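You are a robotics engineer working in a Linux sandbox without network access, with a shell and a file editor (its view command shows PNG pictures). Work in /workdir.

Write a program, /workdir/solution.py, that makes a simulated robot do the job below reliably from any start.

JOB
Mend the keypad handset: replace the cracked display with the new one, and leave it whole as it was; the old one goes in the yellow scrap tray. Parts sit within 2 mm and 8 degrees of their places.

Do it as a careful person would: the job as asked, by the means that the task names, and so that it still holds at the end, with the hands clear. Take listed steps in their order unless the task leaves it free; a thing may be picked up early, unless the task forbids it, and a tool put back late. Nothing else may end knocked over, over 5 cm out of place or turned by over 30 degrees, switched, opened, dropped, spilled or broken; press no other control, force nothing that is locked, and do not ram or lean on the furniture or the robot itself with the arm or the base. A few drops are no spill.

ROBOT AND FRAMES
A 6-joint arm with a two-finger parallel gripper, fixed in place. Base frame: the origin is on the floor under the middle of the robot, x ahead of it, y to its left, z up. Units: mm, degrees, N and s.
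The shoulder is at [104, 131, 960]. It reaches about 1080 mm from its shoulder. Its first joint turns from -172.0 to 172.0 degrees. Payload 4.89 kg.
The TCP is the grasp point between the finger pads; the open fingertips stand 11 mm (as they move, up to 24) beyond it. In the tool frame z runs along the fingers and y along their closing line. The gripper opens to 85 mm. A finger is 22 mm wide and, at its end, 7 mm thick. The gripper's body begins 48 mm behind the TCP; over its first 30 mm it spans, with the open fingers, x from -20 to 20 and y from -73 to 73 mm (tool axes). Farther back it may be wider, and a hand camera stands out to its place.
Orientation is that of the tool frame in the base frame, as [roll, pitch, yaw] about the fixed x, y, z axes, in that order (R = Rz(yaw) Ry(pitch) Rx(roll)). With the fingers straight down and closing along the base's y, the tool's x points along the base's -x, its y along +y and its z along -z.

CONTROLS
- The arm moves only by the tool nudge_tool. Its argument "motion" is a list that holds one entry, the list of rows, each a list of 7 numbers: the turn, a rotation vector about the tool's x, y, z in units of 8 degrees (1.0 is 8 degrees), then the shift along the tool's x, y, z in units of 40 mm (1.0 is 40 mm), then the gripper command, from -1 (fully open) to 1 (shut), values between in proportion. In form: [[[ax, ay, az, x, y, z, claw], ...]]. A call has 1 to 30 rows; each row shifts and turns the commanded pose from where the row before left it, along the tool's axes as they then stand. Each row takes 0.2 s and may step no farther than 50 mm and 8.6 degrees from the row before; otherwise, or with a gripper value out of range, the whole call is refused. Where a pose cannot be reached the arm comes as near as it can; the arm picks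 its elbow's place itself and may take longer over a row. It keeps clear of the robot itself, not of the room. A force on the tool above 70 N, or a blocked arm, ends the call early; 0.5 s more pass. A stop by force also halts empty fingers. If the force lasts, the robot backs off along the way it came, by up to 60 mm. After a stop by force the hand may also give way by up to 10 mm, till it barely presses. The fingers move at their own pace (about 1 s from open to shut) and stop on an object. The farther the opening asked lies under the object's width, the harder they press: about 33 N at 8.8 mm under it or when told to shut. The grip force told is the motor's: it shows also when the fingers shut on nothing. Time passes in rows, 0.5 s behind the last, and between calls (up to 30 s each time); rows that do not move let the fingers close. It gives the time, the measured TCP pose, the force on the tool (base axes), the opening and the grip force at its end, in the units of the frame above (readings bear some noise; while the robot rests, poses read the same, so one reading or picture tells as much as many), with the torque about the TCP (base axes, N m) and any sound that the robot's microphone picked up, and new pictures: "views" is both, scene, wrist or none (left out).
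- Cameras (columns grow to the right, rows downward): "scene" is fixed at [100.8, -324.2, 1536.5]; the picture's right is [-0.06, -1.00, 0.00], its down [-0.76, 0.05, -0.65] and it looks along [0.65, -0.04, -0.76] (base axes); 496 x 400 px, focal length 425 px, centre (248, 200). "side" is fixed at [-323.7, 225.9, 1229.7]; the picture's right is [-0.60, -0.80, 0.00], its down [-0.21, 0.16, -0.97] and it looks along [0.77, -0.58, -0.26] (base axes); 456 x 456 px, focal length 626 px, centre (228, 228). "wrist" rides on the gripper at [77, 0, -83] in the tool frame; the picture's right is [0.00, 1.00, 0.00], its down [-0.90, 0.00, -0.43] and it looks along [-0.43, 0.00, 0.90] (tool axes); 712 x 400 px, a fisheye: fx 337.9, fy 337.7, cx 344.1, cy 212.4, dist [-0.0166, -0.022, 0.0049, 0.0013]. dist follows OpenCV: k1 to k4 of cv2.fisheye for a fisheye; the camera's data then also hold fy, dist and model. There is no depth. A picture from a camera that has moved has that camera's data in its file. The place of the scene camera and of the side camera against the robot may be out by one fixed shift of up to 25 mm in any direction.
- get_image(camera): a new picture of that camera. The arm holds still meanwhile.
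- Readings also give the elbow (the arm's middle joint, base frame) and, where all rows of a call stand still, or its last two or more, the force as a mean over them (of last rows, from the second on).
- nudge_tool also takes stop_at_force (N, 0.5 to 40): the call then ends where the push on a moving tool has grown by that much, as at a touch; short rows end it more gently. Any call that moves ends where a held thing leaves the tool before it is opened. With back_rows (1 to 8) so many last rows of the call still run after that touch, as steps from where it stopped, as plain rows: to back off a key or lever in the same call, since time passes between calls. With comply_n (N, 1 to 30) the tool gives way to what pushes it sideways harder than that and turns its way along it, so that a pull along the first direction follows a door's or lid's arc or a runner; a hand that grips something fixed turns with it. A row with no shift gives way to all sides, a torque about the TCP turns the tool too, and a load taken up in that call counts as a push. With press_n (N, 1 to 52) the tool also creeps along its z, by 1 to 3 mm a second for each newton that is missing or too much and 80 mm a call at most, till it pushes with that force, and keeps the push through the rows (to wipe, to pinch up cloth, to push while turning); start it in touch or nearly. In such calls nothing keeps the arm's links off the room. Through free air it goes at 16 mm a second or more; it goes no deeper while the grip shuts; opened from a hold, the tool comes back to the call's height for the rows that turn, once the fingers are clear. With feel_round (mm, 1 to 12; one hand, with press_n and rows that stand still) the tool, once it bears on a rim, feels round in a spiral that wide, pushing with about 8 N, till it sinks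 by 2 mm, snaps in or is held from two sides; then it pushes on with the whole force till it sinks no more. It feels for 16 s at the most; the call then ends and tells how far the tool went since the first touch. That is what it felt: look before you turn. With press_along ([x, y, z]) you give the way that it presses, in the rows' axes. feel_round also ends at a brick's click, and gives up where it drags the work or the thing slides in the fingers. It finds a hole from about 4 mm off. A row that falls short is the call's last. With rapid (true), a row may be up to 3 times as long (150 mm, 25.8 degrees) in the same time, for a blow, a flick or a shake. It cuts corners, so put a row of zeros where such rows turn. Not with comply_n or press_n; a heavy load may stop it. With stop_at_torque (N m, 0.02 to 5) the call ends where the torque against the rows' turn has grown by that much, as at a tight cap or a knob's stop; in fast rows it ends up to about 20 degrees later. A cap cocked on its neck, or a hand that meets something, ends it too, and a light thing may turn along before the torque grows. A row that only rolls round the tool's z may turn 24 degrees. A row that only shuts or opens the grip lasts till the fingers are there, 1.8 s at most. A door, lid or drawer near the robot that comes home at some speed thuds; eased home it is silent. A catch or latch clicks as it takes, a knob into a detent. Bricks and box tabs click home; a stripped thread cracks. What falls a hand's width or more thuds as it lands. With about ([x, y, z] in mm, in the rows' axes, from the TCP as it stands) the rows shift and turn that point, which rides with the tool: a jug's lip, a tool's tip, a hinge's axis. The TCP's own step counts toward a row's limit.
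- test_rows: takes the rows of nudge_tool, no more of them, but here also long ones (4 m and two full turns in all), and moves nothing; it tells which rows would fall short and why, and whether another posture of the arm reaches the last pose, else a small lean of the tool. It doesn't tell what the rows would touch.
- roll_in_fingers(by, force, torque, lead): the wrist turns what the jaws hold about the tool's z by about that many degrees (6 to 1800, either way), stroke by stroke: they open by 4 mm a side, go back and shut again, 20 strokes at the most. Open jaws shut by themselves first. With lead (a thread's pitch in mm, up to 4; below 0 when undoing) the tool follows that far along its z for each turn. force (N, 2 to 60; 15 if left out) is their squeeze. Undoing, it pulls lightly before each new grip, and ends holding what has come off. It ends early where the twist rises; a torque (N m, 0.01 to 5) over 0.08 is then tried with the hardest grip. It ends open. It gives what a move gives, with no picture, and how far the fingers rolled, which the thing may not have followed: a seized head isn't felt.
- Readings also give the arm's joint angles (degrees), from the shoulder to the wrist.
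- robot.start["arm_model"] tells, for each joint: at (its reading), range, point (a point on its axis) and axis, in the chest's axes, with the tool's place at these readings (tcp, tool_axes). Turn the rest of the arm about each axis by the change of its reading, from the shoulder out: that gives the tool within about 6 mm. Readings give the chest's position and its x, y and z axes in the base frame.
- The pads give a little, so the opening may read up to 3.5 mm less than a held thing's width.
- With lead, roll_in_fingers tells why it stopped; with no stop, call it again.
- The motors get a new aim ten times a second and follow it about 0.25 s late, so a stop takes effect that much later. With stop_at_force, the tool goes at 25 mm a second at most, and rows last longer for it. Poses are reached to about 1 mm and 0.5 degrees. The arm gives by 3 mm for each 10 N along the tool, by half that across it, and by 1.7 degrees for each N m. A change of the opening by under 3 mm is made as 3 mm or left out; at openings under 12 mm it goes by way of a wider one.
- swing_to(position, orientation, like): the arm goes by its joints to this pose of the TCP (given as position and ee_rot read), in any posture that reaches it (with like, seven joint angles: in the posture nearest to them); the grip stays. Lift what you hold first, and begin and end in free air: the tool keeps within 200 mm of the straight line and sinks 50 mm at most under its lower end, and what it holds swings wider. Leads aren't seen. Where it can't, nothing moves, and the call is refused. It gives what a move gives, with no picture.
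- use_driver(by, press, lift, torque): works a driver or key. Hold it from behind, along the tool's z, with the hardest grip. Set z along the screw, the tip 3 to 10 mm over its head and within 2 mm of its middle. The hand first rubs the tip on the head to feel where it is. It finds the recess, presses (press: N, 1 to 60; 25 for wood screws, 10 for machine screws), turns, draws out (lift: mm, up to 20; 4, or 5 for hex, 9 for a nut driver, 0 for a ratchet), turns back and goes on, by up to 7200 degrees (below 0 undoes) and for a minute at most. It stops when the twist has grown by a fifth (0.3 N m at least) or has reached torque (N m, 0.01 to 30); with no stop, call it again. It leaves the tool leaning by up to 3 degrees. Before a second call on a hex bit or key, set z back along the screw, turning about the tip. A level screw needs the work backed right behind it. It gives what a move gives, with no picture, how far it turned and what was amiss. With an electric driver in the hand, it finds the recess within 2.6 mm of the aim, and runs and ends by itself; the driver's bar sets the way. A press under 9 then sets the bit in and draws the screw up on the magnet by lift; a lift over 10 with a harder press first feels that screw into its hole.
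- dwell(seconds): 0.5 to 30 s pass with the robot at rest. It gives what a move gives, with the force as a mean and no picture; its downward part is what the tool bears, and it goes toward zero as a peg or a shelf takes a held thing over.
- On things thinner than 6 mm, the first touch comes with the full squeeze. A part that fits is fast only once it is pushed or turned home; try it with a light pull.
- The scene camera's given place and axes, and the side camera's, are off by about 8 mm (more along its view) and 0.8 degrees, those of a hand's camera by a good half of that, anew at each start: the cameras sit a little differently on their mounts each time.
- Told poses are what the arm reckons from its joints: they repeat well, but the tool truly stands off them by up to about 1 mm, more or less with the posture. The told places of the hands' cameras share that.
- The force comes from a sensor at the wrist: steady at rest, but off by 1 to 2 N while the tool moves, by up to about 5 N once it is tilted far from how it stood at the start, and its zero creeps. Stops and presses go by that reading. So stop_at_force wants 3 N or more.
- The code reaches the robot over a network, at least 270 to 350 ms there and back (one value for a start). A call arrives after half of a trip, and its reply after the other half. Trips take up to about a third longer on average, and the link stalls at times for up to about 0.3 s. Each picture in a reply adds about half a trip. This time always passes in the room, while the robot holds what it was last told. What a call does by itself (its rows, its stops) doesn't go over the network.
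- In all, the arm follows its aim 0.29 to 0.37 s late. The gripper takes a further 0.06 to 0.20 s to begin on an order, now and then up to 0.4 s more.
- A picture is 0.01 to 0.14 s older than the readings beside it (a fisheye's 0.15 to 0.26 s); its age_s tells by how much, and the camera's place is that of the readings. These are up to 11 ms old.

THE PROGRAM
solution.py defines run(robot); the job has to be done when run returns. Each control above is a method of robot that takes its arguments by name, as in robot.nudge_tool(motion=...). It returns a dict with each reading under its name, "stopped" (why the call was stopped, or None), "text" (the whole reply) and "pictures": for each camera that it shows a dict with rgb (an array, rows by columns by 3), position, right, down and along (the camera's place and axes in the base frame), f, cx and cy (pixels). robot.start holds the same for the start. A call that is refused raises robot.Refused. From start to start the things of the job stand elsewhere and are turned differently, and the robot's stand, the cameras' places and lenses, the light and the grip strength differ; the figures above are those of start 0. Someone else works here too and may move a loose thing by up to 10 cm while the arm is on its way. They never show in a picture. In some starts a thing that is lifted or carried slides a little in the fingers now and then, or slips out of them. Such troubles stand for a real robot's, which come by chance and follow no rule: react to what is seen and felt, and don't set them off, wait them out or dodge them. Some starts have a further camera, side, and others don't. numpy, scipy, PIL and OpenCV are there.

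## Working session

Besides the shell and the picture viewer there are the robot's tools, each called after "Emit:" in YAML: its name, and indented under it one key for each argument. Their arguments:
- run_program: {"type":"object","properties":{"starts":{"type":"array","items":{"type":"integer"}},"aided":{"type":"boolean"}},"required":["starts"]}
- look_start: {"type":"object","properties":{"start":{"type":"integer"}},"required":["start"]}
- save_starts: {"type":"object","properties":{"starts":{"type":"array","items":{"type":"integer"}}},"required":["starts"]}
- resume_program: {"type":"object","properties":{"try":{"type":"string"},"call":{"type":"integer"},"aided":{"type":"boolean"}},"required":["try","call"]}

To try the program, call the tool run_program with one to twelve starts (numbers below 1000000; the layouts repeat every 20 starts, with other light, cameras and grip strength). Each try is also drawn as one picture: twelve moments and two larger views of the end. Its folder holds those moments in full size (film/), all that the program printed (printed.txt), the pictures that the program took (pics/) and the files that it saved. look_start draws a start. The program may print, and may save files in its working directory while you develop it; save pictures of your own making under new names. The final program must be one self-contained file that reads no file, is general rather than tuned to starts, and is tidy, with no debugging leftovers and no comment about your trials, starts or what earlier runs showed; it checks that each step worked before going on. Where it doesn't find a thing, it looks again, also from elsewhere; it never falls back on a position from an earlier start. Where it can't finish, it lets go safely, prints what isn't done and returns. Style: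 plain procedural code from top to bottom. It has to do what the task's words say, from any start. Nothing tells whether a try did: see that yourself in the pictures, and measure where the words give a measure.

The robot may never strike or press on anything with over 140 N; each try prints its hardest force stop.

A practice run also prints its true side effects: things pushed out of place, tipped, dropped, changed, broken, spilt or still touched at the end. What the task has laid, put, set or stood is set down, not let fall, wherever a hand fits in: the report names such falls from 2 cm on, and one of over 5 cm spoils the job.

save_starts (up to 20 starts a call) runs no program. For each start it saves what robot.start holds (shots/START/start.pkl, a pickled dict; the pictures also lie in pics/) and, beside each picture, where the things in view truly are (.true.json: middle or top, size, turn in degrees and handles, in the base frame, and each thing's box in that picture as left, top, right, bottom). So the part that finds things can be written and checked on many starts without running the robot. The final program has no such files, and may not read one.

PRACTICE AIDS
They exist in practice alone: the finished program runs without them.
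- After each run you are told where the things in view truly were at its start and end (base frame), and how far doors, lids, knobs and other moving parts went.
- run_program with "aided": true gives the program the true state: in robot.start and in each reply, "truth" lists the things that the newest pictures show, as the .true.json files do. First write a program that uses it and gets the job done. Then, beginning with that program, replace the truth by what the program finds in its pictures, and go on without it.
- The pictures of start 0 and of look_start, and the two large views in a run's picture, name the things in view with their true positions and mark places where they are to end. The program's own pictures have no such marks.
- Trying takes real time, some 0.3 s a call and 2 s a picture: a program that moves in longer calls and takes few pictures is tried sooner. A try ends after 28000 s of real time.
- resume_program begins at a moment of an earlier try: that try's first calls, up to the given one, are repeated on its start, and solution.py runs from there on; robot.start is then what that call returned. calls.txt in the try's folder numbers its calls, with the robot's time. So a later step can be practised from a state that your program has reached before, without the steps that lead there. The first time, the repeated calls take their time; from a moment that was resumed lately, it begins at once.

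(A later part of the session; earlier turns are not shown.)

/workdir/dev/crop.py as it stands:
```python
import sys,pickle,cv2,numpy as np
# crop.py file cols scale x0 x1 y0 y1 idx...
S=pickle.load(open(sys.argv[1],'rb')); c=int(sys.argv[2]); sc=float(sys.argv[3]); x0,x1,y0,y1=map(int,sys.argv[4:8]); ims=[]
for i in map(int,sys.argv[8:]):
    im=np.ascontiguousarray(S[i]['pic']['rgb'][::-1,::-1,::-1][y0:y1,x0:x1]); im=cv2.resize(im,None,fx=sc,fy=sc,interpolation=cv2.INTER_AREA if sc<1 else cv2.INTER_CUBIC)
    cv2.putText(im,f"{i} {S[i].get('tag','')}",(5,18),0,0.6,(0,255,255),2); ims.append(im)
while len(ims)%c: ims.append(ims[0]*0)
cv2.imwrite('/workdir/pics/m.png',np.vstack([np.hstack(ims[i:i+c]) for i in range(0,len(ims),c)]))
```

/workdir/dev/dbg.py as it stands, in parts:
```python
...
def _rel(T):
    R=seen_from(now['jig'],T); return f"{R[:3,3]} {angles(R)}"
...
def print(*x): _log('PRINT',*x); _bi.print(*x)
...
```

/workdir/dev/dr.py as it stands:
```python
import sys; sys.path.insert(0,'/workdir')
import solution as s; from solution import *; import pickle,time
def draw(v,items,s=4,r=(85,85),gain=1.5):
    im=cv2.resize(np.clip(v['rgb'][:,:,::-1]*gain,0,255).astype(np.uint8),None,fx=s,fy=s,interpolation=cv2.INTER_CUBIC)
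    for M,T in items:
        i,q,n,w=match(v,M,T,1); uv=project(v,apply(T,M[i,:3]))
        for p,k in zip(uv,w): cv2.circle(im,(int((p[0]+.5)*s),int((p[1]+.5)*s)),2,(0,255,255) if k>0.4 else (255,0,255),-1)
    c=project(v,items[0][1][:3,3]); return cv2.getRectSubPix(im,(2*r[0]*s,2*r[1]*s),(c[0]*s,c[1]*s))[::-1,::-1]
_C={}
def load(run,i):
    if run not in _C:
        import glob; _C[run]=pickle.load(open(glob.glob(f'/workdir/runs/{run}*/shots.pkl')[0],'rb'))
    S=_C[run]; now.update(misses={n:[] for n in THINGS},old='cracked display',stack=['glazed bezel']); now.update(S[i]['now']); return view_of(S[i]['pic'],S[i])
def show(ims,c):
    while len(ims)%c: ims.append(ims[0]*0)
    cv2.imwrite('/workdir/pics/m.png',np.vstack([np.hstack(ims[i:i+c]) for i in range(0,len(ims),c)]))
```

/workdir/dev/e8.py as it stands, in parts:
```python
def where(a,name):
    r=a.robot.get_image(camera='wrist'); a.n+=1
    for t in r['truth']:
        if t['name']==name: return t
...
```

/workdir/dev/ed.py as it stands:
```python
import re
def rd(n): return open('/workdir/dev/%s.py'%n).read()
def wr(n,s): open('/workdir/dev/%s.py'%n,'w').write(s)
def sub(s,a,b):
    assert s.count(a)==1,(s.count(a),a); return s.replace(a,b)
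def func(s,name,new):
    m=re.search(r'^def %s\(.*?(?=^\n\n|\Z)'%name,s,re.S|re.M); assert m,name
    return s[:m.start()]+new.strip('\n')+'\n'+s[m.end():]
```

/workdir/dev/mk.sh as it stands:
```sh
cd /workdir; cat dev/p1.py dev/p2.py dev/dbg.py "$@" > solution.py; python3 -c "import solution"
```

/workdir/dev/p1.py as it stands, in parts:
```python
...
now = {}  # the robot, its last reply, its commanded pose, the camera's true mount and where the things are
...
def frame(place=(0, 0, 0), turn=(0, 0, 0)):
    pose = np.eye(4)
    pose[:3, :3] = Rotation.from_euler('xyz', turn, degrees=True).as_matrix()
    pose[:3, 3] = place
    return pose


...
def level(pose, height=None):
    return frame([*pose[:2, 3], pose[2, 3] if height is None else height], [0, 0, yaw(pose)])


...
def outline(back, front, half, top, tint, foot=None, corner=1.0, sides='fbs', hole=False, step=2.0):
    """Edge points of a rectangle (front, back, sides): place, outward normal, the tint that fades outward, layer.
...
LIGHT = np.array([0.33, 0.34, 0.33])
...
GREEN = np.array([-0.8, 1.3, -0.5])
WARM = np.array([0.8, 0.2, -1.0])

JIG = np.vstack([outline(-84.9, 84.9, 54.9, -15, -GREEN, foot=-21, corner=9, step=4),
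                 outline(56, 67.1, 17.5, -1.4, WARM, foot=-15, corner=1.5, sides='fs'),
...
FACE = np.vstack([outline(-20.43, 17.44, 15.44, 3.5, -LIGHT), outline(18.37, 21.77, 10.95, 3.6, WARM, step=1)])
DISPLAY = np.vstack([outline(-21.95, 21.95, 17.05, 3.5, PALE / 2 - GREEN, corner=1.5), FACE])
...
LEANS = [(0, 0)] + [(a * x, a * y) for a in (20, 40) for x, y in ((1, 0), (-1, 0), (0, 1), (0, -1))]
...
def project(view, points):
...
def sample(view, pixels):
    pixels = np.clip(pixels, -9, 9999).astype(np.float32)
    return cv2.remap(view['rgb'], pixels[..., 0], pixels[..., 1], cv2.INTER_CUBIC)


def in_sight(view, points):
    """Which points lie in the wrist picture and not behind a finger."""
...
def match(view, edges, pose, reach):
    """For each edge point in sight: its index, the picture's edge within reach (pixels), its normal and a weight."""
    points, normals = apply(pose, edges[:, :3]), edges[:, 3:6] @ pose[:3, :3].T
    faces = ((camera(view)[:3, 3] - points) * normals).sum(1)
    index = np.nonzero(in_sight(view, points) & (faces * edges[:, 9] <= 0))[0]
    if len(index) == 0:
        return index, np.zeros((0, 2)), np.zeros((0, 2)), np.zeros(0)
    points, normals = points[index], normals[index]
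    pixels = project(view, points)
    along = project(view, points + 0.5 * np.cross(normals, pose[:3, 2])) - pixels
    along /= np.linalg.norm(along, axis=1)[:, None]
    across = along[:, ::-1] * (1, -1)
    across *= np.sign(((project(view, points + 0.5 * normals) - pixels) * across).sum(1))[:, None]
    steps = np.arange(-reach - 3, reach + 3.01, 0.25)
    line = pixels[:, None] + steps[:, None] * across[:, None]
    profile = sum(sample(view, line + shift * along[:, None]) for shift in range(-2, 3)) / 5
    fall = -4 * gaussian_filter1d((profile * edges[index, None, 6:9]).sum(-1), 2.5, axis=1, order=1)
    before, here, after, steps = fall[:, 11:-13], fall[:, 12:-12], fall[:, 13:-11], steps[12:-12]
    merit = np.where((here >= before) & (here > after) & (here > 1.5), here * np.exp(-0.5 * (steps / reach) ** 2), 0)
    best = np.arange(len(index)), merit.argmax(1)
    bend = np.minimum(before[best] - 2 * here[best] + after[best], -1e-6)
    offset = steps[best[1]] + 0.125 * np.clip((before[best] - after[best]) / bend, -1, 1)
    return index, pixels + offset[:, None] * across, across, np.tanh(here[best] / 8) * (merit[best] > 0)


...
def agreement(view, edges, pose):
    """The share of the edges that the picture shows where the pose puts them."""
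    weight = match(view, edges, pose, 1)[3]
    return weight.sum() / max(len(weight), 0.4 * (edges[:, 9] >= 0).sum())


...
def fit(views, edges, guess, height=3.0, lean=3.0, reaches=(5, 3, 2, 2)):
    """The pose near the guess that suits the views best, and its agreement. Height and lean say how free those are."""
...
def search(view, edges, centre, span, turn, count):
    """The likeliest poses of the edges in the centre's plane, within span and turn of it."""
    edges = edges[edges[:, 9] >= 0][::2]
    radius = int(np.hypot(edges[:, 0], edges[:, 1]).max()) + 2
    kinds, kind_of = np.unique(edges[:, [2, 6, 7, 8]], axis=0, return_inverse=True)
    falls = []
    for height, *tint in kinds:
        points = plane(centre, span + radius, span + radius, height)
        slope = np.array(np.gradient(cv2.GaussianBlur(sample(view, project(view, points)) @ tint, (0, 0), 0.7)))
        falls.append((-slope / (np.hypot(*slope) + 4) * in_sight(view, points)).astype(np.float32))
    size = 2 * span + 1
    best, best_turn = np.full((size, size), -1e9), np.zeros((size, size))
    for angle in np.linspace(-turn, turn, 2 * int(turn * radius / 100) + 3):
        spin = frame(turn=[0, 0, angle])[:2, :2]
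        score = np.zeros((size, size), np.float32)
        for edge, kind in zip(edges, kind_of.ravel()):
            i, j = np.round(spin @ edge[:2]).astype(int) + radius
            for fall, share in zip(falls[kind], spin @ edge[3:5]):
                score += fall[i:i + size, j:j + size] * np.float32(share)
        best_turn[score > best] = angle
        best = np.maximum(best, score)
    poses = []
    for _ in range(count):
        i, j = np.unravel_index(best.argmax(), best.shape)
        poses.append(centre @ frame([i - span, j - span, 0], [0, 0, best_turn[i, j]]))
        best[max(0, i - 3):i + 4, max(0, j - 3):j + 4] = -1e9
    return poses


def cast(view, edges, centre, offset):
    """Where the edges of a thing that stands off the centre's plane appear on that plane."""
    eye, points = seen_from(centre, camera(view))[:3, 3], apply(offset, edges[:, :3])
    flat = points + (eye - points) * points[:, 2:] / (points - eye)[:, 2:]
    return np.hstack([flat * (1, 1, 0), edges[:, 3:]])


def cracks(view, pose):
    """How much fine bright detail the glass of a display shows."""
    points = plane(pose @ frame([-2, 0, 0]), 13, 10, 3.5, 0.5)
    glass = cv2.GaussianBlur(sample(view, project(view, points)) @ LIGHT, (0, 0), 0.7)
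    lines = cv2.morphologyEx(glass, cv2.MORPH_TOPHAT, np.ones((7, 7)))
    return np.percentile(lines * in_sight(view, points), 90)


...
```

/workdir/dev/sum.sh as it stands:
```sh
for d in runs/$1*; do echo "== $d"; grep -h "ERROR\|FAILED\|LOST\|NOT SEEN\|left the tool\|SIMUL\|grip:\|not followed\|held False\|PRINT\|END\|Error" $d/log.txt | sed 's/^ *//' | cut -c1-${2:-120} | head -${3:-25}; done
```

```bash
cd /workdir; sh dev/sum.sh 027 100 16
```

```text
== runs/027_start102
PRINT Done: the new display is in, the cover has snapped on and the cracked display lies in the tray
END calls 190 pics 41 t 382.4 real 535 cpu 26
== runs/027_start111
SIMULATED DROP at [ -6.97 -67.58   6.51] [-0.    0.    0.03]
LOST
grip: blocked 0.0 90 0.0 [ -2.59 -67.5    6.24] [ 0.01  0.   89.85] wrist -61
SIMULATED DROP at [-22.98  36.22   4.46] [ 0.3  -0.3   0.01]
LOST
LINE-UP FAILED
LOST
grip: blocked 0.3 90 0.0 [-23.11  45.22   6.56] [-0.    0.   87.42] wrist -67
SIMULATED DROP at [-12.2   48.47   4.67] [ 0.    0.   -2.58]
LOST
grip: blocked 0.1 90 0.0 [-12.15  48.62   6.56] [-0.    0.   87.71] wrist -67
PRINT Done: the new display is in, the cover has snapped on and the cracked display lies in the tray
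END calls 268 pics 54 t 545.2 real 705 cpu 46
== runs/027_start112
SIMULATED DROP at [-10.15 122.71  -8.1 ] [-0.1  -0.   -0.02]
LOST
measure cracked display v27 NOT SEEN at [  74.88 -155.03  -18.  ] [ 0.    0.   -0.21] 
ERROR inspect the cracked display was not found
measure upturned display v32 NOT SEEN at [  74.88 -155.03  -18.  ] [ 0.    0.   -0.21] 
measure upturned display v35 NOT SEEN at [ 55.9  108.79 -10.3 ] [-0.36  0.95  3.16] 
measure upturned display v37 NOT SEEN at [ 56.1  108.45  -9.32] [-0.94  0.62  3.13] 
measure upturned display v40 NOT SEEN at [  76.04 -154.3   -11.5 ] [-1.24 -9.23  0.25] 
measure upturned display v43 NOT SEEN at [ 56.89 110.74  -6.14] [ 0.97 -3.45  2.85] 
ERROR inspect the upturned display was not found
ERROR scrap the upturned display was not found
measure upturned display v49 NOT SEEN at [  74.88 -155.03  -18.  ] [ 0.    0.   -0.21] 
measure upturned display v52 NOT SEEN at [  74.9  -154.74  -15.91] [-1.61 -0.27 -0.21] 
measure upturned display v54 NOT SEEN at [110.27 142.37   8.36] [0.85 1.27 0.06] 
measure upturned display v57 NOT SEEN at [  76.23 -154.06   -8.23] [ -0.71 -10.29   0.38] 
measure upturned display v59 NOT SEEN at [  76.37 -154.03   -7.22] [ -1.86 -11.01   0.61] 
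== runs/027_start113
SIMULATED DROP at [  0.48 -20.1   14.4 ] [0.   0.   0.02]
LOST
grip: blocked 1.5 0 0.0 [ -0.65 -38.06  18.77] [29.57  0.    0.04] wrist 38
SIMULATED DROP at [-17.72 -59.64   7.96] [16.97  0.15 -0.13]
LOST
grip: blocked 0.0 90 0.0 [-12.87 -58.78   8.86] [-0.06  0.   90.09] wrist -52
SIMULATED DROP at [-27.07 -99.82   1.25] [-0.   -0.06  0.09]
SIMULATED DROP at [25.66 91.86 -8.24] [0.1  0.   1.92]
LOST
LINE-UP FAILED
LOST
grip: blocked 0.0 0 0.0 [27.03 91.02  2.47] [0.1  0.   2.25] wrist 30
SIMULATED DROP at [37.89 89.38 -8.07] [0.1  0.1  2.25]
LOST
grip: blocked 0.0 90 0.0 [37.87 90.26  1.8 ] [-0.54  0.   91.74] wrist -59
PICK FAILED
== runs/027_start114
SIMULATED DROP at [-12.87 112.49  -7.7 ] [ 0.4   0.   -0.03]
LOST
SIMULATED DROP at [-14.    88.86  -1.03] [-0.78  7.84  0.31]
LOST
SIMULATED DROP at [  2.07 -83.6    1.2 ] [ 0.    0.   -0.32]
LOST
LOST
SIMULATED DROP at [ 18.48 -99.81   0.56] [ 0.1  -0.1  -0.34]
LOST
LOST
grip: blocked 0.0 0 0.2 [ 18.28 -91.72  13.27] [-12.72   0.    20.58] wrist 23
PRINT Done: the new display is in, the cover has snapped on and the cracked display lies in the tray
END calls 308 pics 57 t 567.1 real 735 cpu 51
== runs/027_start115
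SIMULATED DROP at [ 5.85 79.16 -8.68] [ 0.2  -0.2   1.15]
LOST
LINE-UP FAILED
LOST
grip: blocked 0.0 90 0.0 [ 6.27 77.   -1.54] [-0.    0.   91.87] wrist -57
SIMULATED DROP at [-22.57  40.79   9.4 ] [-0.   0.1  0. ]
LOST
LINE-UP FAILED
LOST
grip: blocked 0.0 90 0.0 [-22.38  49.42   5.38] [-0.    0.   90.67] wrist -56
SIMULATED DROP at [  1.73 133.92  -8.6 ] [-0.    0.    0.02]
LOST
LINE-UP FAILED
LOST
SIMULATED DROP at [-13.52 -74.61   2.7 ] [-0.    0.1  -0.02]
LOST
== runs/027_start116
SIMULATED DROP at [ -8.19 133.78  -8.6 ] [0.   0.1  0.12]
LOST
SIMULATED DROP at [  1.36 -83.93   1.7 ] [0.   0.   0.15]
LOST
LOST
measure cracked display v27 NOT SEEN at [ 10.37 -91.13 -13.5 ] [0.   0.   0.15] 
ERROR inspect the cracked display was not found
PICK FAILED
measure upturned display v34 NOT SEEN at [ -50.72 -109.98  -13.5 ] [ 0.    0.   -0.06] 
measure upturned display v37 NOT SEEN at [-228.81 -114.87    4.45] [-7.18  7.77 -7.08] 
measure upturned display v39 NOT SEEN at [ 56.04 108.35  -9.05] [-0.12 -0.1   2.84] 
measure upturned display v42 NOT SEEN at [-281.86 -113.68    5.63] [  0.16  13.24 -22.8 ] 
grip: blocked 6.2 90 -0.3 [55.64 99.9  14.18] [-0.5   0.   93.05] wrist -60
PICK FAILED
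measure upturned display v47 NOT SEEN at [ 55.27 110.1   -6.58] [0.   0.   3.05] 
measure upturned display v50 NOT SEEN at [ 55.74 108.85 -10.35] [ 0.42 -0.32  2.71] 
== runs/027_start117
SIMULATED DROP at [ -0.07 -20.35  14.32] [0.   0.   0.07]
LOST
grip: blocked 1.2 0 0.0 [ -0.46 -38.22  18.79] [29.63  0.    0.07] wrist 38
SIMULATED DROP at [  50.29 -131.61    0.5 ] [-0.    0.   -0.21]
LOST
LOST
measure cracked display v25 NOT SEEN at [  58.59 -139.17  -18.6 ] [ 0.    0.   -0.21] 
measure cracked display v29 NOT SEEN at [60.02 91.72  4.45] [24.4  -9.29 -2.96] 
ERROR inspect the cracked display was not found
measure upturned display v32 NOT SEEN at [  58.59 -139.17  -18.6 ] [ 0.    0.   -0.21] 
measure upturned display v35 NOT SEEN at [ 56.25 108.26  -8.75] [-1.07  0.11  2.93] 
grip: blocked 3.1 90 -0.3 [  3.49 144.01   7.83] [ 7.17  0.   94.01] wrist -66
PICK FAILED
measure upturned display v39 NOT SEEN at [  0.37 154.02 -15.5 ] [0.   0.   4.01] 
measure upturned display v42 NOT SEEN at [  7.6  -95.3    6.73] [-1.25  3.53 90.47] 
measure upturned display v44 NOT SEEN at [  8.7 -94.2  10.3] [-0.69  0.82 90.07] 
```

```bash
cd /workdir/dev; cat > t9.py <<'EOF'
from dr import *
ims=[]
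for run,i in (('027_start112',26),('027_start112',27),('027_start116',26),('027_start116',27),('027_start117',24),('027_start117',25),('027_start114',None),('027_start115',None)):
    if i is None: continue
    v=load(run,i); g=now['cracked display']
    res=[fit([v],DISPLAY,p,6,5) for p in [g]+search(v,DISPLAY,level(g),25,25,4)]
    p,q=max(res,key=lambda r:r[1]); print(run,i,'q %.2f face %.2f cr %.1f'%(q,agreement(v,FACE,p),cracks(v,p)),s._rel(p))
    ims.append(draw(v,[(DISPLAY,p)],3,(85,75),1.0))
show(ims,3)
EOF
python3 t9.py
```

```text
027_start112 26 q 0.68 face 0.69 cr 19.8 [  74.85 -155.55  -18.2 ] [-0.41 -0.3  -0.43]
027_start112 27 q 0.70 face 0.79 cr 19.0 [  74.25 -154.97  -17.83] [-0.12  0.87 -0.29]
027_start116 26 q 0.52 face 0.63 cr 15.7 [  4.41 -74.9   -9.07] [-8.87 -6.14 -3.68]
027_start116 27 q 0.39 face 0.47 cr 17.4 [  4.16 -69.01 -13.83] [  1.62  -3.34 -13.17]
027_start117 24 q 0.74 face 0.72 cr 17.2 [  52.37 -131.79   -9.33] [-0.53 17.38  1.51]
027_start117 25 q 0.39 face 0.49 cr 27.8 [  53.56 -129.2   -17.23] [ 7.89 -5.27 -1.97]
```

View /workdir/pics/m.png

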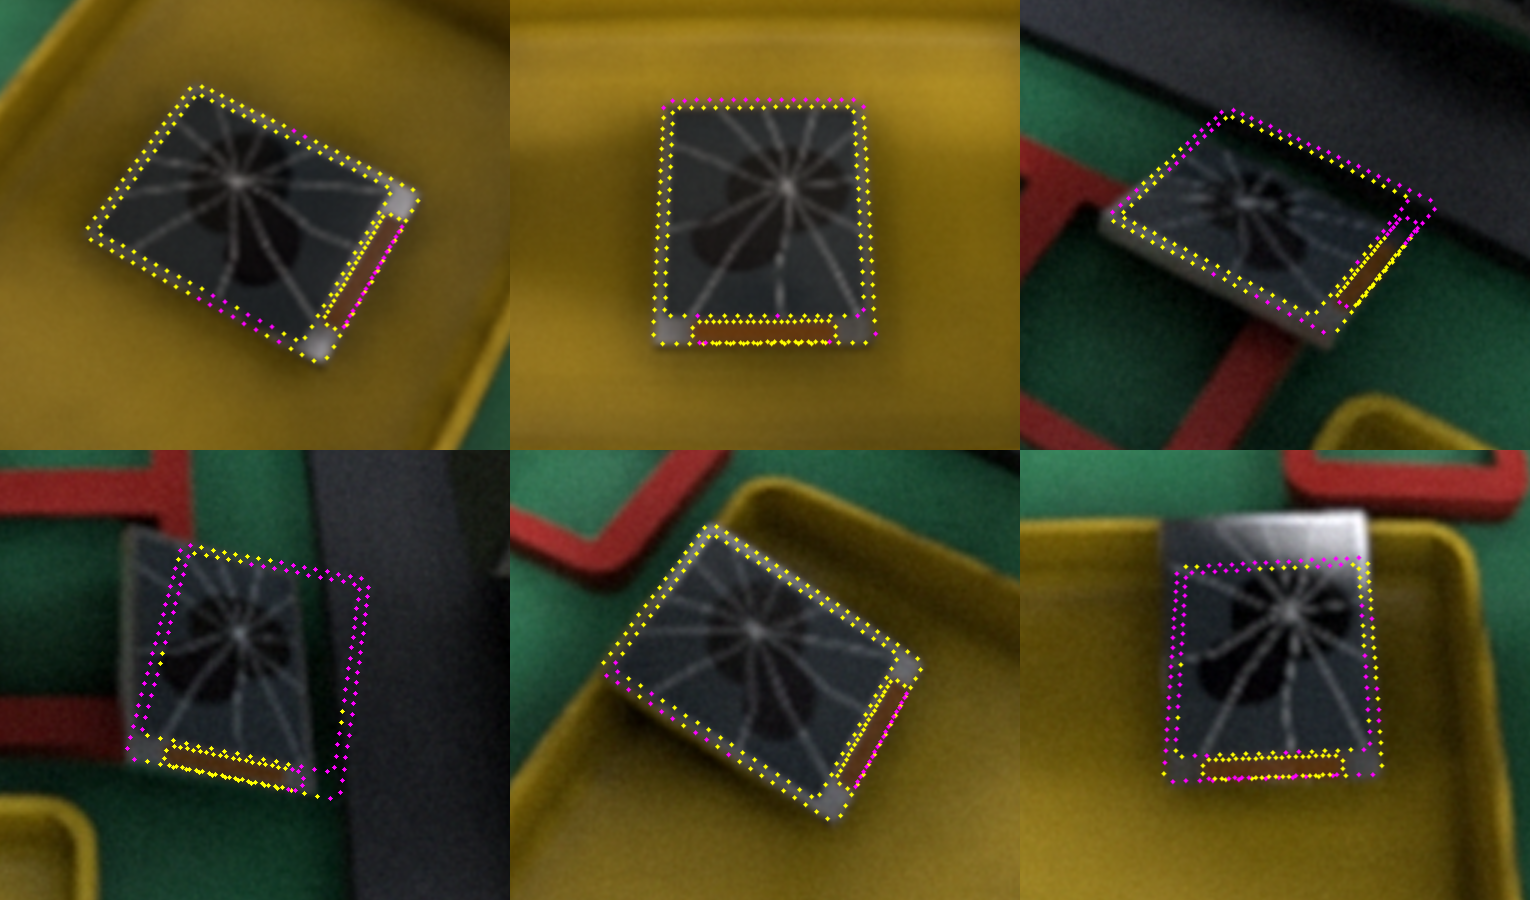

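```bash
cd /workdir; grep -h "measure \(new\|cracked\) display" runs/027*/log.txt runs/026*/log.txt | grep -v NOT | sed 's/^ *//' | awk '{print}' | cut -c9-110 | awk -F'q \\[' '{split($2,a," "); gsub(/\]/,"",a[2]); if (a[1]+0<0.75 || a[2]+0<0.7) print}' | head -30; for r in 111 113 114 115; do grep -H "measure \(new\|cracked\) display" runs/027_start$r/log.txt | sed 's/runs.027_start//; s/.log.txt: */ /; s/measure//; s/display//' | cut -c1-100; done
```

```text
cracked display v22 [ 110.22 -134.28  -18.25] [-0.31  0.29  0.19] q [0.71 0.7 ] cr 23  jig [ 685.07 -5
cracked display v25 [  97.29 -154.71  -18.89] [ 0.06  0.09 -0.14] q [0.87 0.68] cr 25  jig [ 484.85 -5
cracked display v28 [  98.83 -154.54  -18.47] [ 0.07 -1.   -0.28] q [0.74 0.62] cr 21  jig [ 634.83 -5
cracked display v34 [  97.92 -157.47  -18.07] [-0.3  -0.3  -0.09] q [0.75 0.59] cr 20  jig [ 635.3  -4
cracked display v22 [  98.27 -154.53  -18.28] [ 0.12  0.02 -0.1 ] q [0.68 0.65] cr 22  jig [ 635.1 -47
cracked display v25 [-0.19  0.15 -0.26] [-0.1   0.14  0.15] q [0.89 0.69] cr 20  jig [ 585.32 -472.69]
cracked display v19 [-0.31  0.03 -0.33] [-0.02  1.22  0.2 ] q [0.95 0.61] cr 26  jig [ 634.99 -523.1 ]
cracked display v22 [  99.93 -153.94  -18.51] [0.18 0.73 0.14] q [0.74 0.65] cr 21  jig [ 634.99 -523.
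cracked display v28 [  97.81 -155.07  -18.8 ] [ 0.09 -0.28 -0.06] q [0.75 0.67] cr 24  jig [ 584.88 -4
cracked display v22 [  98.07 -154.87  -18.84] [0.14 0.93 0.17] q [0.81 0.64] cr 27  jig [ 584.63 -573.
cracked display v22 [  98.32 -155.77  -18.46] [0.19 1.12 0.91] q [0.79 0.68] cr 23  jig [ 535.63 -473.
cracked display v55 [  98.97 -155.71  -18.23] [-0.12  0.79  0.93] q [0.79 0.67] cr 24  jig [ 535.69 -4
cracked display v32 [-0.34 -0.05 -0.78] [0.95 0.92 0.03] q [0.93 0.61] cr 27  jig [ 584.87 -472.56] 89
cracked display v35 [  99.31 -154.19  -18.02] [0.09 1.43 0.29] q [0.72 0.65] cr 19  jig [ 584.87 -472.
111  cracked  v22 [-0.08 -0.04 -0.24] [0.04 0.11 0.07] q [0.98 0.78] cr 27  jig [ 484.85 -573.06] 90
111  cracked  v25 [  97.29 -154.71  -18.89] [ 0.06  0.09 -0.14] q [0.87 0.68] cr 25  jig [ 484.85 -5
111  new  v27 [ 78.38 109.95 -15.35] [-0.08 -0.39  3.02] q [0.99 0.89] cr 3  jig [ 484.85 -573.06] 9
111  new  v29 [  0.06  45.16 -14.13] [-0.97 -0.72 -2.32] q [0.98 0.86] cr 3  jig [ 484.87 -572.89] 9
111  new  v32 [ -0.11  45.22 -15.03] [ 0.12 -0.57 -2.58] q [0.98 0.84] cr 3  jig [ 484.8  -572.76] 9
111  new  v35 [ 10.85  48.62 -14.79] [-0.11  0.43 -2.29] q [0.99 0.78] cr 3  jig [ 484.91 -572.97] 9
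111  new  v37 [114.83 148.17 -22.1 ] [0.   0.   0.12] q [1.   0.99] cr 3  jig [ 484.91 -572.97] 90.2
111  new  v41 [ 0.06 -0.26 -0.4 ] [-0.01  0.05  0.51] q [0.97 0.79] cr 3  jig [ 484.9 -573.1] 90.2
113  cracked  v25 [-0.34  0.05 -0.4 ] [0.37 0.46 0.04] q [0.97 0.72] cr 28  jig [ 634.83 -522.73] 89
113  cracked  v28 [  98.83 -154.54  -18.47] [ 0.07 -1.   -0.28] q [0.74 0.62] cr 21  jig [ 634.83 -5
113  new  v30 [ 77.9  109.99 -15.54] [0.25 0.1  3.02] q [0.99 0.93] cr 1  jig [ 634.83 -522.73] 89.9
113  new  v32 [ 49.58  91.39 -18.11] [  0.36 -11.81   2.15] q [0.94 0.95] cr 1  jig [ 634.83 -522.73
113  new  v35 [ 50.03  91.05 -18.01] [  0.1  -11.68   2.23] q [0.89 0.92] cr 1  jig [ 634.63 -522.93
113  new  v37 [ 61.1   90.22 -17.26] [16.58 -0.29  1.78] q [0.99 0.81] cr 1  jig [ 634.63 -522.93] 8
113  new  v40 [ 61.06  90.27 -17.47] [16.38 -0.54  1.74] q [0.98 0.82] cr 1  jig [ 634.84 -523.09] 8
113  new  v43 [ 60.87  90.06 -17.53] [16.31  0.27  1.85] q [0.99 0.86] cr 1  jig [ 634.58 -522.85] 8
113  new  v46 [ 60.94  90.44 -17.47] [16.44 -0.75  1.66] q [0.98 0.82] cr 1  jig [ 634.83 -522.74] 8
113  new  v49 [ 60.6   90.91 -17.16] [17.38 -0.01  2.46] q [0.98 0.86] cr 1  jig [ 634.6  -522.47] 8
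113  new  v52 [115.78 146.99 -22.1 ] [ 0.    0.   -0.52] q [0.99 0.99] cr 1  jig [ 634.81 -523.  ] 8
113  new  v56 [ 0.07 -0.02 -0.24] [-0.05  0.27 -0.08] q [0.96 0.82] cr 1  jig [ 635.09 -522.44] 89.9
114  cracked  v27 [-0.1   0.01 -0.72] [0.01 0.41 0.18] q [0.96 0.72] cr 26  jig [ 635.3  -474.05] 90
114  cracked  v29 [ 25.45 -84.04 -13.24] [-0.4  -0.27 -0.34] q [0.93 0.81] cr 26  jig [ 635.3  -474.
114  cracked  v31 [ 35.19 -99.43 -10.31] [-13.28 -16.57  24.43] q [0.79 0.85] cr 13  jig [ 635.3  -4
114  cracked  v34 [  97.92 -157.47  -18.07] [-0.3  -0.3  -0.09] q [0.75 0.59] cr 20  jig [ 635.3  -4
114  new  v36 [ 78.13 109.99 -15.66] [-0.19  0.24  3.04] q [0.99 0.89] cr 1  jig [ 635.3  -474.05] 9
114  new  v40 [ 1.9  -0.13  0.79] [-0.19 -2.42  0.42] q [0.91 0.78] cr 1  jig [ 635.14 -474.08] 90.0
114  new  v44 [-0.2  -0.15 -0.21] [-0.21 -0.04  0.11] q [0.95 0.75] cr 1  jig [ 635.25 -473.89] 90.0
115  cracked  v19 [-0.19  0.02 -0.56] [ 0.1   0.19 -0.01] q [0.96 0.74] cr 23  jig [ 635.1 -473.3] 9
115  cracked  v22 [  98.27 -154.53  -18.28] [ 0.12  0.02 -0.1 ] q [0.68 0.65] cr 22  jig [ 635.1 -47
115  new  v24 [ 77.98 109.94 -15.27] [-0.32  0.36  3.15] q [0.99 0.91] cr 2  jig [ 635.1 -473.3] 90.
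115  new  v26 [ 28.95  77.42 -22.1 ] [0.   0.   1.82] q [0.99 0.86] cr 2  jig [ 635.1 -473.3] 90.0
115  new  v29 [ 29.27  77.   -22.1 ] [0.   0.   1.87] q [0.99 0.93] cr 2  jig [ 634.81 -473.37] 90.0
115  new  v31 [   7.32 -180.66  -22.1 ] [0.   0.   0.26] q [0.96 0.78] cr 2  jig [ 634.81 -473.37] 9
115  new  v35 [-0.06  0.1  -0.4 ] [ 0.19  0.42 -0.37] q [0.94 0.7 ] cr 2  jig [ 634.99 -473.19] 90.1
```

```bash
cd /workdir/dev; python3 - <<'EOF'
from ed import *
p1=rd('p1')
p1=sub(p1,"""    fall = -4 * gaussian_filter1d((profile * edges[index, None, 6:9]).sum(-1), 2.5, axis=1, order=1)
""","""    slope, tints = -4 * gaussian_filter1d(profile, 2.5, axis=1, order=1), edges[index, None, 6:9]
    fall = np.where(tints.any(-1), (slope * tints).sum(-1), np.linalg.norm(slope, axis=-1))
""")
p1=sub(p1,"""        slope = np.array(np.gradient(cv2.GaussianBlur(sample(view, project(view, points)) @ tint, (0, 0), 0.7)))
        falls.append((-slope / (np.hypot(*slope) + 4) * in_sight(view, points)).astype(np.float32))
""","""        slopes = np.gradient(cv2.GaussianBlur(sample(view, project(view, points)), (0, 0), 0.7), axis=(0, 1))
        slope = slopes[0] + 1j * slopes[1]
        if any(tint):
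            fall = -(slope @ tint) / (abs(slope @ tint) + 4)
        else:
            fall = (slope ** 2).sum(-1) / ((abs(slope) ** 2).sum(-1) + 30)
        falls.append((np.array([fall.real, fall.imag]) * in_sight(view, points)).astype(np.float32))
""")
p1=sub(p1,"""            for fall, share in zip(falls[kind], spin @ edge[3:5]):
""","""            normal = complex(*spin @ edge[3:5]) ** (1 if edge[6:9].any() else 2)
            for fall, share in zip(falls[kind], (normal.real, normal.imag)):
""")
p1=sub(p1,"WARM = np.array([0.8, 0.2, -1.0])\n","WARM = np.array([0.8, 0.2, -1.0])\nANY = np.zeros(3)  # no tint: any change of colour counts\n")
wr('p1',p1)
EOF
sh mk.sh; cat > t10.py <<'EOF'
from dr import *
FLEX=outline(18.37, 21.77, 10.95, 3.6, WARM, step=1); GL=outline(-20.43, 17.44, 15.44, 3.5, -LIGHT)
M={'base':DISPLAY,'anytop':np.vstack([outline(-21.95,21.95,17.05,3.5,ANY,corner=1.5),FACE]),
 'sil+face':np.vstack([outline(-21.95,21.95,17.05,3.5,ANY,foot=0,corner=1.5),FACE]),
 'sil+flex':np.vstack([outline(-21.95,21.95,17.05,3.5,ANY,foot=0,corner=1.5),outline(18.37,21.77,10.95,3.6,WARM,step=2,sides='bs')])}
C=[('027_start112',26,1),('027_start116',26,1),('027_start117',24,1),('027_start114',33,1),('027_start114',30,1),('027_start115',21,1),('026_start25',18,1),('026_start30',31,1),('027_start115',34,0),('027_start113',36,0),('027_start113',29,0)]
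def job(a):
    run,i,c=a; out=[]; ims=[]
    for k,E in M.items():
        V=[load(run,i),load(run,i+1)]; g=now['cracked display' if c else 'new display']; res=[]
        for v in V:
            G=[g]
            for lean in [frame(turn=[*l,0]) for l in LEANS]:
                G+=[p@lean for p in search(v,cast(v,E,level(g),lean),level(g),40,25,2)]
            p=max((fit([v],E,p,6,5) for p in G),key=lambda r:r[1])[0]
            res.append(fit(V,E,p,5,5,(8,5,3,2,2)))
        p,q=max(res,key=lambda r:r[1])
        out.append('  %-9s %.2f %.2f cr %2.0f %s'%(k,agreement(V[0],E,p),agreement(V[1],E,p),cracks(V[1],p),s._rel(p)))
    return '%s %d\n'%(run,i)+'\n'.join(out)
from multiprocessing import Pool
for r in Pool(8).map(job,C): print(r)
EOF
nproc; time python3 t10.py
```

```text
2
027_start112 26
  base      0.64 0.56 cr 19 [  74.53 -155.11  -18.71] [-0.26 -1.37 -0.48]
  anytop    0.73 0.75 cr 19 [  74.41 -155.06  -18.94] [ 0.24 -1.2  -0.53]
  sil+face  0.72 0.75 cr 19 [  74.62 -155.07  -18.39] [-2.19 -1.19 -0.26]
  sil+flex  0.79 0.63 cr 19 [  74.8  -155.32  -18.9 ] [-9.61 -2.34 -0.23]
027_start116 26
  base      0.65 0.62 cr 17 [  2.14 -76.14 -14.53] [-24.01  -0.14  -0.  ]
  anytop    0.73 0.68 cr 17 [  2.16 -76.4  -14.25] [-23.88   0.05  -0.01]
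  sil+face  0.75 0.64 cr 17 [  1.77 -75.98 -15.08] [-24.23   0.18  -0.06]
  sil+flex  0.91 0.72 cr 17 [  1.36 -75.89 -15.45] [-23.96   0.08   0.12]
027_start117 24
  base      0.70 0.52 cr 27 [  52.02 -130.64  -11.26] [ 1.53 19.47  2.37]
  anytop    0.72 0.62 cr 27 [  52.07 -130.66  -11.15] [ 1.09 19.72  2.32]
  sil+face  0.74 0.62 cr 27 [  52.11 -130.66  -11.07] [ 0.53 19.22  2.32]
  sil+flex  0.82 0.84 cr 27 [  52.24 -130.72  -10.74] [ 0.69 19.53  2.44]
027_start114 33
  base      0.75 0.59 cr 20 [  74.92 -157.47  -18.06] [-0.31 -0.28 -0.09]
  anytop    0.83 0.75 cr 20 [  74.91 -157.44  -18.16] [-0.28 -0.34 -0.12]
  sil+face  0.74 0.69 cr 21 [  74.85 -157.43  -18.21] [-0.3  -0.47 -0.16]
  sil+flex  0.81 0.67 cr 20 [  74.81 -157.64  -18.13] [-10.53   0.33   0.09]
027_start114 30
  base      0.79 0.85 cr 13 [ 12.19 -99.43 -10.31] [-13.28 -16.57  24.43]
  anytop    0.88 0.91 cr 13 [ 12.18 -99.44 -10.32] [-13.4  -16.55  24.51]
  sil+face  0.84 0.85 cr 13 [ 12.12 -99.47 -10.41] [-13.08 -16.63  24.41]
  sil+flex  0.43 0.79 cr 15 [  2.57 -99.81 -19.35] [-10.89 -21.45  22.19]
027_start115 21
  base      0.68 0.65 cr 22 [  75.27 -154.53  -18.28] [ 0.13  0.02 -0.1 ]
  anytop    0.76 0.80 cr 22 [  75.29 -154.51  -18.49] [-0.04 -0.47 -0.21]
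  sil+face  0.69 0.78 cr 22 [  75.29 -154.51  -18.33] [-0.62 -0.81 -0.21]
  sil+flex  0.79 0.84 cr 22 [  75.63 -154.7   -17.58] [-7.45 -1.9   0.08]
026_start25 18
  base      0.95 0.61 cr 26 [-23.38   0.07  -0.33] [-0.02  1.22  0.15]
  anytop    0.96 0.70 cr 25 [-23.39   0.05  -0.25] [-0.24  1.47  0.28]
  sil+face  0.91 0.67 cr 25 [-23.44   0.04  -0.24] [-0.14  1.34  0.23]
  sil+flex  0.85 0.69 cr 24 [-23.48  -0.19   1.69] [-6.53  2.13  0.72]
026_start30 31
  base      0.93 0.61 cr 27 [-23.54  -0.05  -0.78] [0.95 0.92 0.03]
  anytop    0.96 0.68 cr 27 [-23.55  -0.11  -0.66] [0.67 1.14 0.19]
  sil+face  0.92 0.66 cr 26 [-23.63  -0.12  -0.62] [0.48 1.27 0.27]
  sil+flex  0.84 0.66 cr 26 [-23.53  -0.37   1.26] [-5.17  2.61  0.86]
027_start115 34
  base      0.94 0.70 cr  2 [-23.56   0.01  -0.4 ] [ 0.18  0.43 -0.32]
  anytop    0.96 0.78 cr  2 [-23.57  -0.    -0.37] [-0.04  0.36 -0.33]
  sil+face  0.88 0.78 cr  2 [-23.63  -0.    -0.38] [-0.03  0.48 -0.32]
  sil+flex  0.83 0.72 cr  2 [-23.66  -0.26   1.51] [-6.13  2.98  0.65]
027_start113 36
  base      0.99 0.81 cr  1 [ 38.1   90.22 -17.26] [16.58 -0.3   1.78]
  anytop    0.99 0.79 cr  1 [ 38.13  90.2  -17.28] [16.42 -0.44  1.81]
  sil+face  0.99 0.75 cr  1 [ 38.03  90.25 -17.36] [16.74 -0.6   1.57]
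  sil+flex  0.99 0.79 cr  1 [ 37.92  90.29 -17.48] [17.06 -0.35  1.55]
027_start113 29
  base      0.99 0.93 cr  1 [ 54.9  109.99 -15.54] [0.25 0.1  3.02]
  anytop    0.99 0.91 cr  1 [ 54.92 110.03 -15.71] [ 0.25 -0.33  3.  ]
  sil+face  0.88 0.82 cr  1 [ 54.87 110.04 -15.61] [-0.58 -0.43  3.  ]
  sil+flex  0.95 0.78 cr  1 [ 55.14 110.04 -14.69] [-4.74 -1.26  2.71]
real	1m29.460s
user	2m53.731s
sys	0m2.265s
```

```bash
cd /workdir; grep -n -A44 "new display v37" runs/027_start113/log.txt | grep -v "spot\|measure" | sed 's/  */ /g' | cut -c1-150; python3 dev/crop.py runs/027_start113/shots.pkl 2 2.5 200 520 40 260 36 37
```

```text
85- > pick new display call 198 t 391.0
86- grip: blocked 0.0 90 0.0 [37.87 90.26 1.8 ] [-0.54 0. 91.74] wrist -59
87- #204 [545.2, -485.3, 769.6] [179.5, -0.1, -178.3] F [0.5, 0.3, 0.1] gap 53.2 0.7 ['stopped in row 8:']
88- #207 [544.8, -484.9, 769.9] [179.5, -0.1, -178.3] F [0.9, 0.4, 0.5] gap 53.2 0.1 ['stopped in row 9:']
89- PICK FAILED
92- > pick new display call 216 t 428.7
93- grip: blocked 0.0 90 0.0 [37.96 90.06 1.73] [ 0.27 0. 91.85] wrist -59
94- #222 [544.5, -484.3, 770.1] [-179.8, 0.0, -178.7] F [0.9, 1.1, -0.1] gap 53.2 0.2 ['stopped in row 8:']
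95- #224 [544.8, -484.9, 769.9] [-179.8, 0.0, -178.2] F [0.7, 0.0, -0.1] gap 53.2 0.0 ['stopped in row 8:']
96- PICK FAILED
99- > pick new display call 233 t 465.0
100- grip: blocked 1.8 0 0.0 [38.13 84.65 5.93] [16.44 0. 1.88] wrist 32
101- #237 [550.4, -484.7, 772.9] [-163.6, 0.2, 91.9] F [0.6, -0.2, 0.7] gap 43.2 0.1 ['stopped in row 8:']
102- #241 [550.1, -485.0, 772.8] [-163.6, 0.2, 91.9] F [1.1, -0.1, 0.3] gap 43.5 0.1 ['stopped in row 8:']
103- #242 [551.2, -484.2, 773.9] [-163.6, 0.2, 91.9] F [1.7, -0.4, 2.3] gap 29.7 0.0 []
104- PICK FAILED
107- > pick new display call 251 t 500.2
108- grip: blocked 0.0 90 -0.3 [38.02 81.18 -0.94] [-0.01 0. 92.46] wrist -59
109- #257 [553.4, -484.4, 764.7] [180.0, 0.1, -177.9] F [0.5, 0.8, 2.3] gap 44.0 17.7 []
110- picked [10.15 0.07 27.91]
112- > set_down new display call 258 t 520.4
113- #261 [498.1, -430.6, 764.9] [179.8, -0.1, 179.6] F [0.8, 0.2, 0.2] gap 44.0 17.2 ['stopped in row 18']
115- > pick new display call 270 t 545.0
116- #276 [487.7, -429.7, 766.0] [-180.0, 0.0, 89.4] F [0.4, 0.3, 2.6] gap 34.0 20.1 []
117- picked [-0.15 0.35 22.99]
118- > line_up new display call 277 t 559.5
119- held True v53 [-0.66 0.27 22.99] [-0.09 -0.02 0.15] q 0.69
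120- held True v54 [-0.15 0.07 22.99] [-0.17 0.3 0.06] q 0.73
121- > lay_in new display call 293 t 586.4
122- #294 [634.9, -545.2, 788.0] [179.7, 0.2, 89.9] F [0.7, 0.0, -0.1] gap 34.0 20.1 ['stopped in row 6:']
123- touch [-0.04 -0.19 -0.1 ] [-0.47 -0.1 -0.02]
125-> install glazed bezel call 301 t 598.6
```

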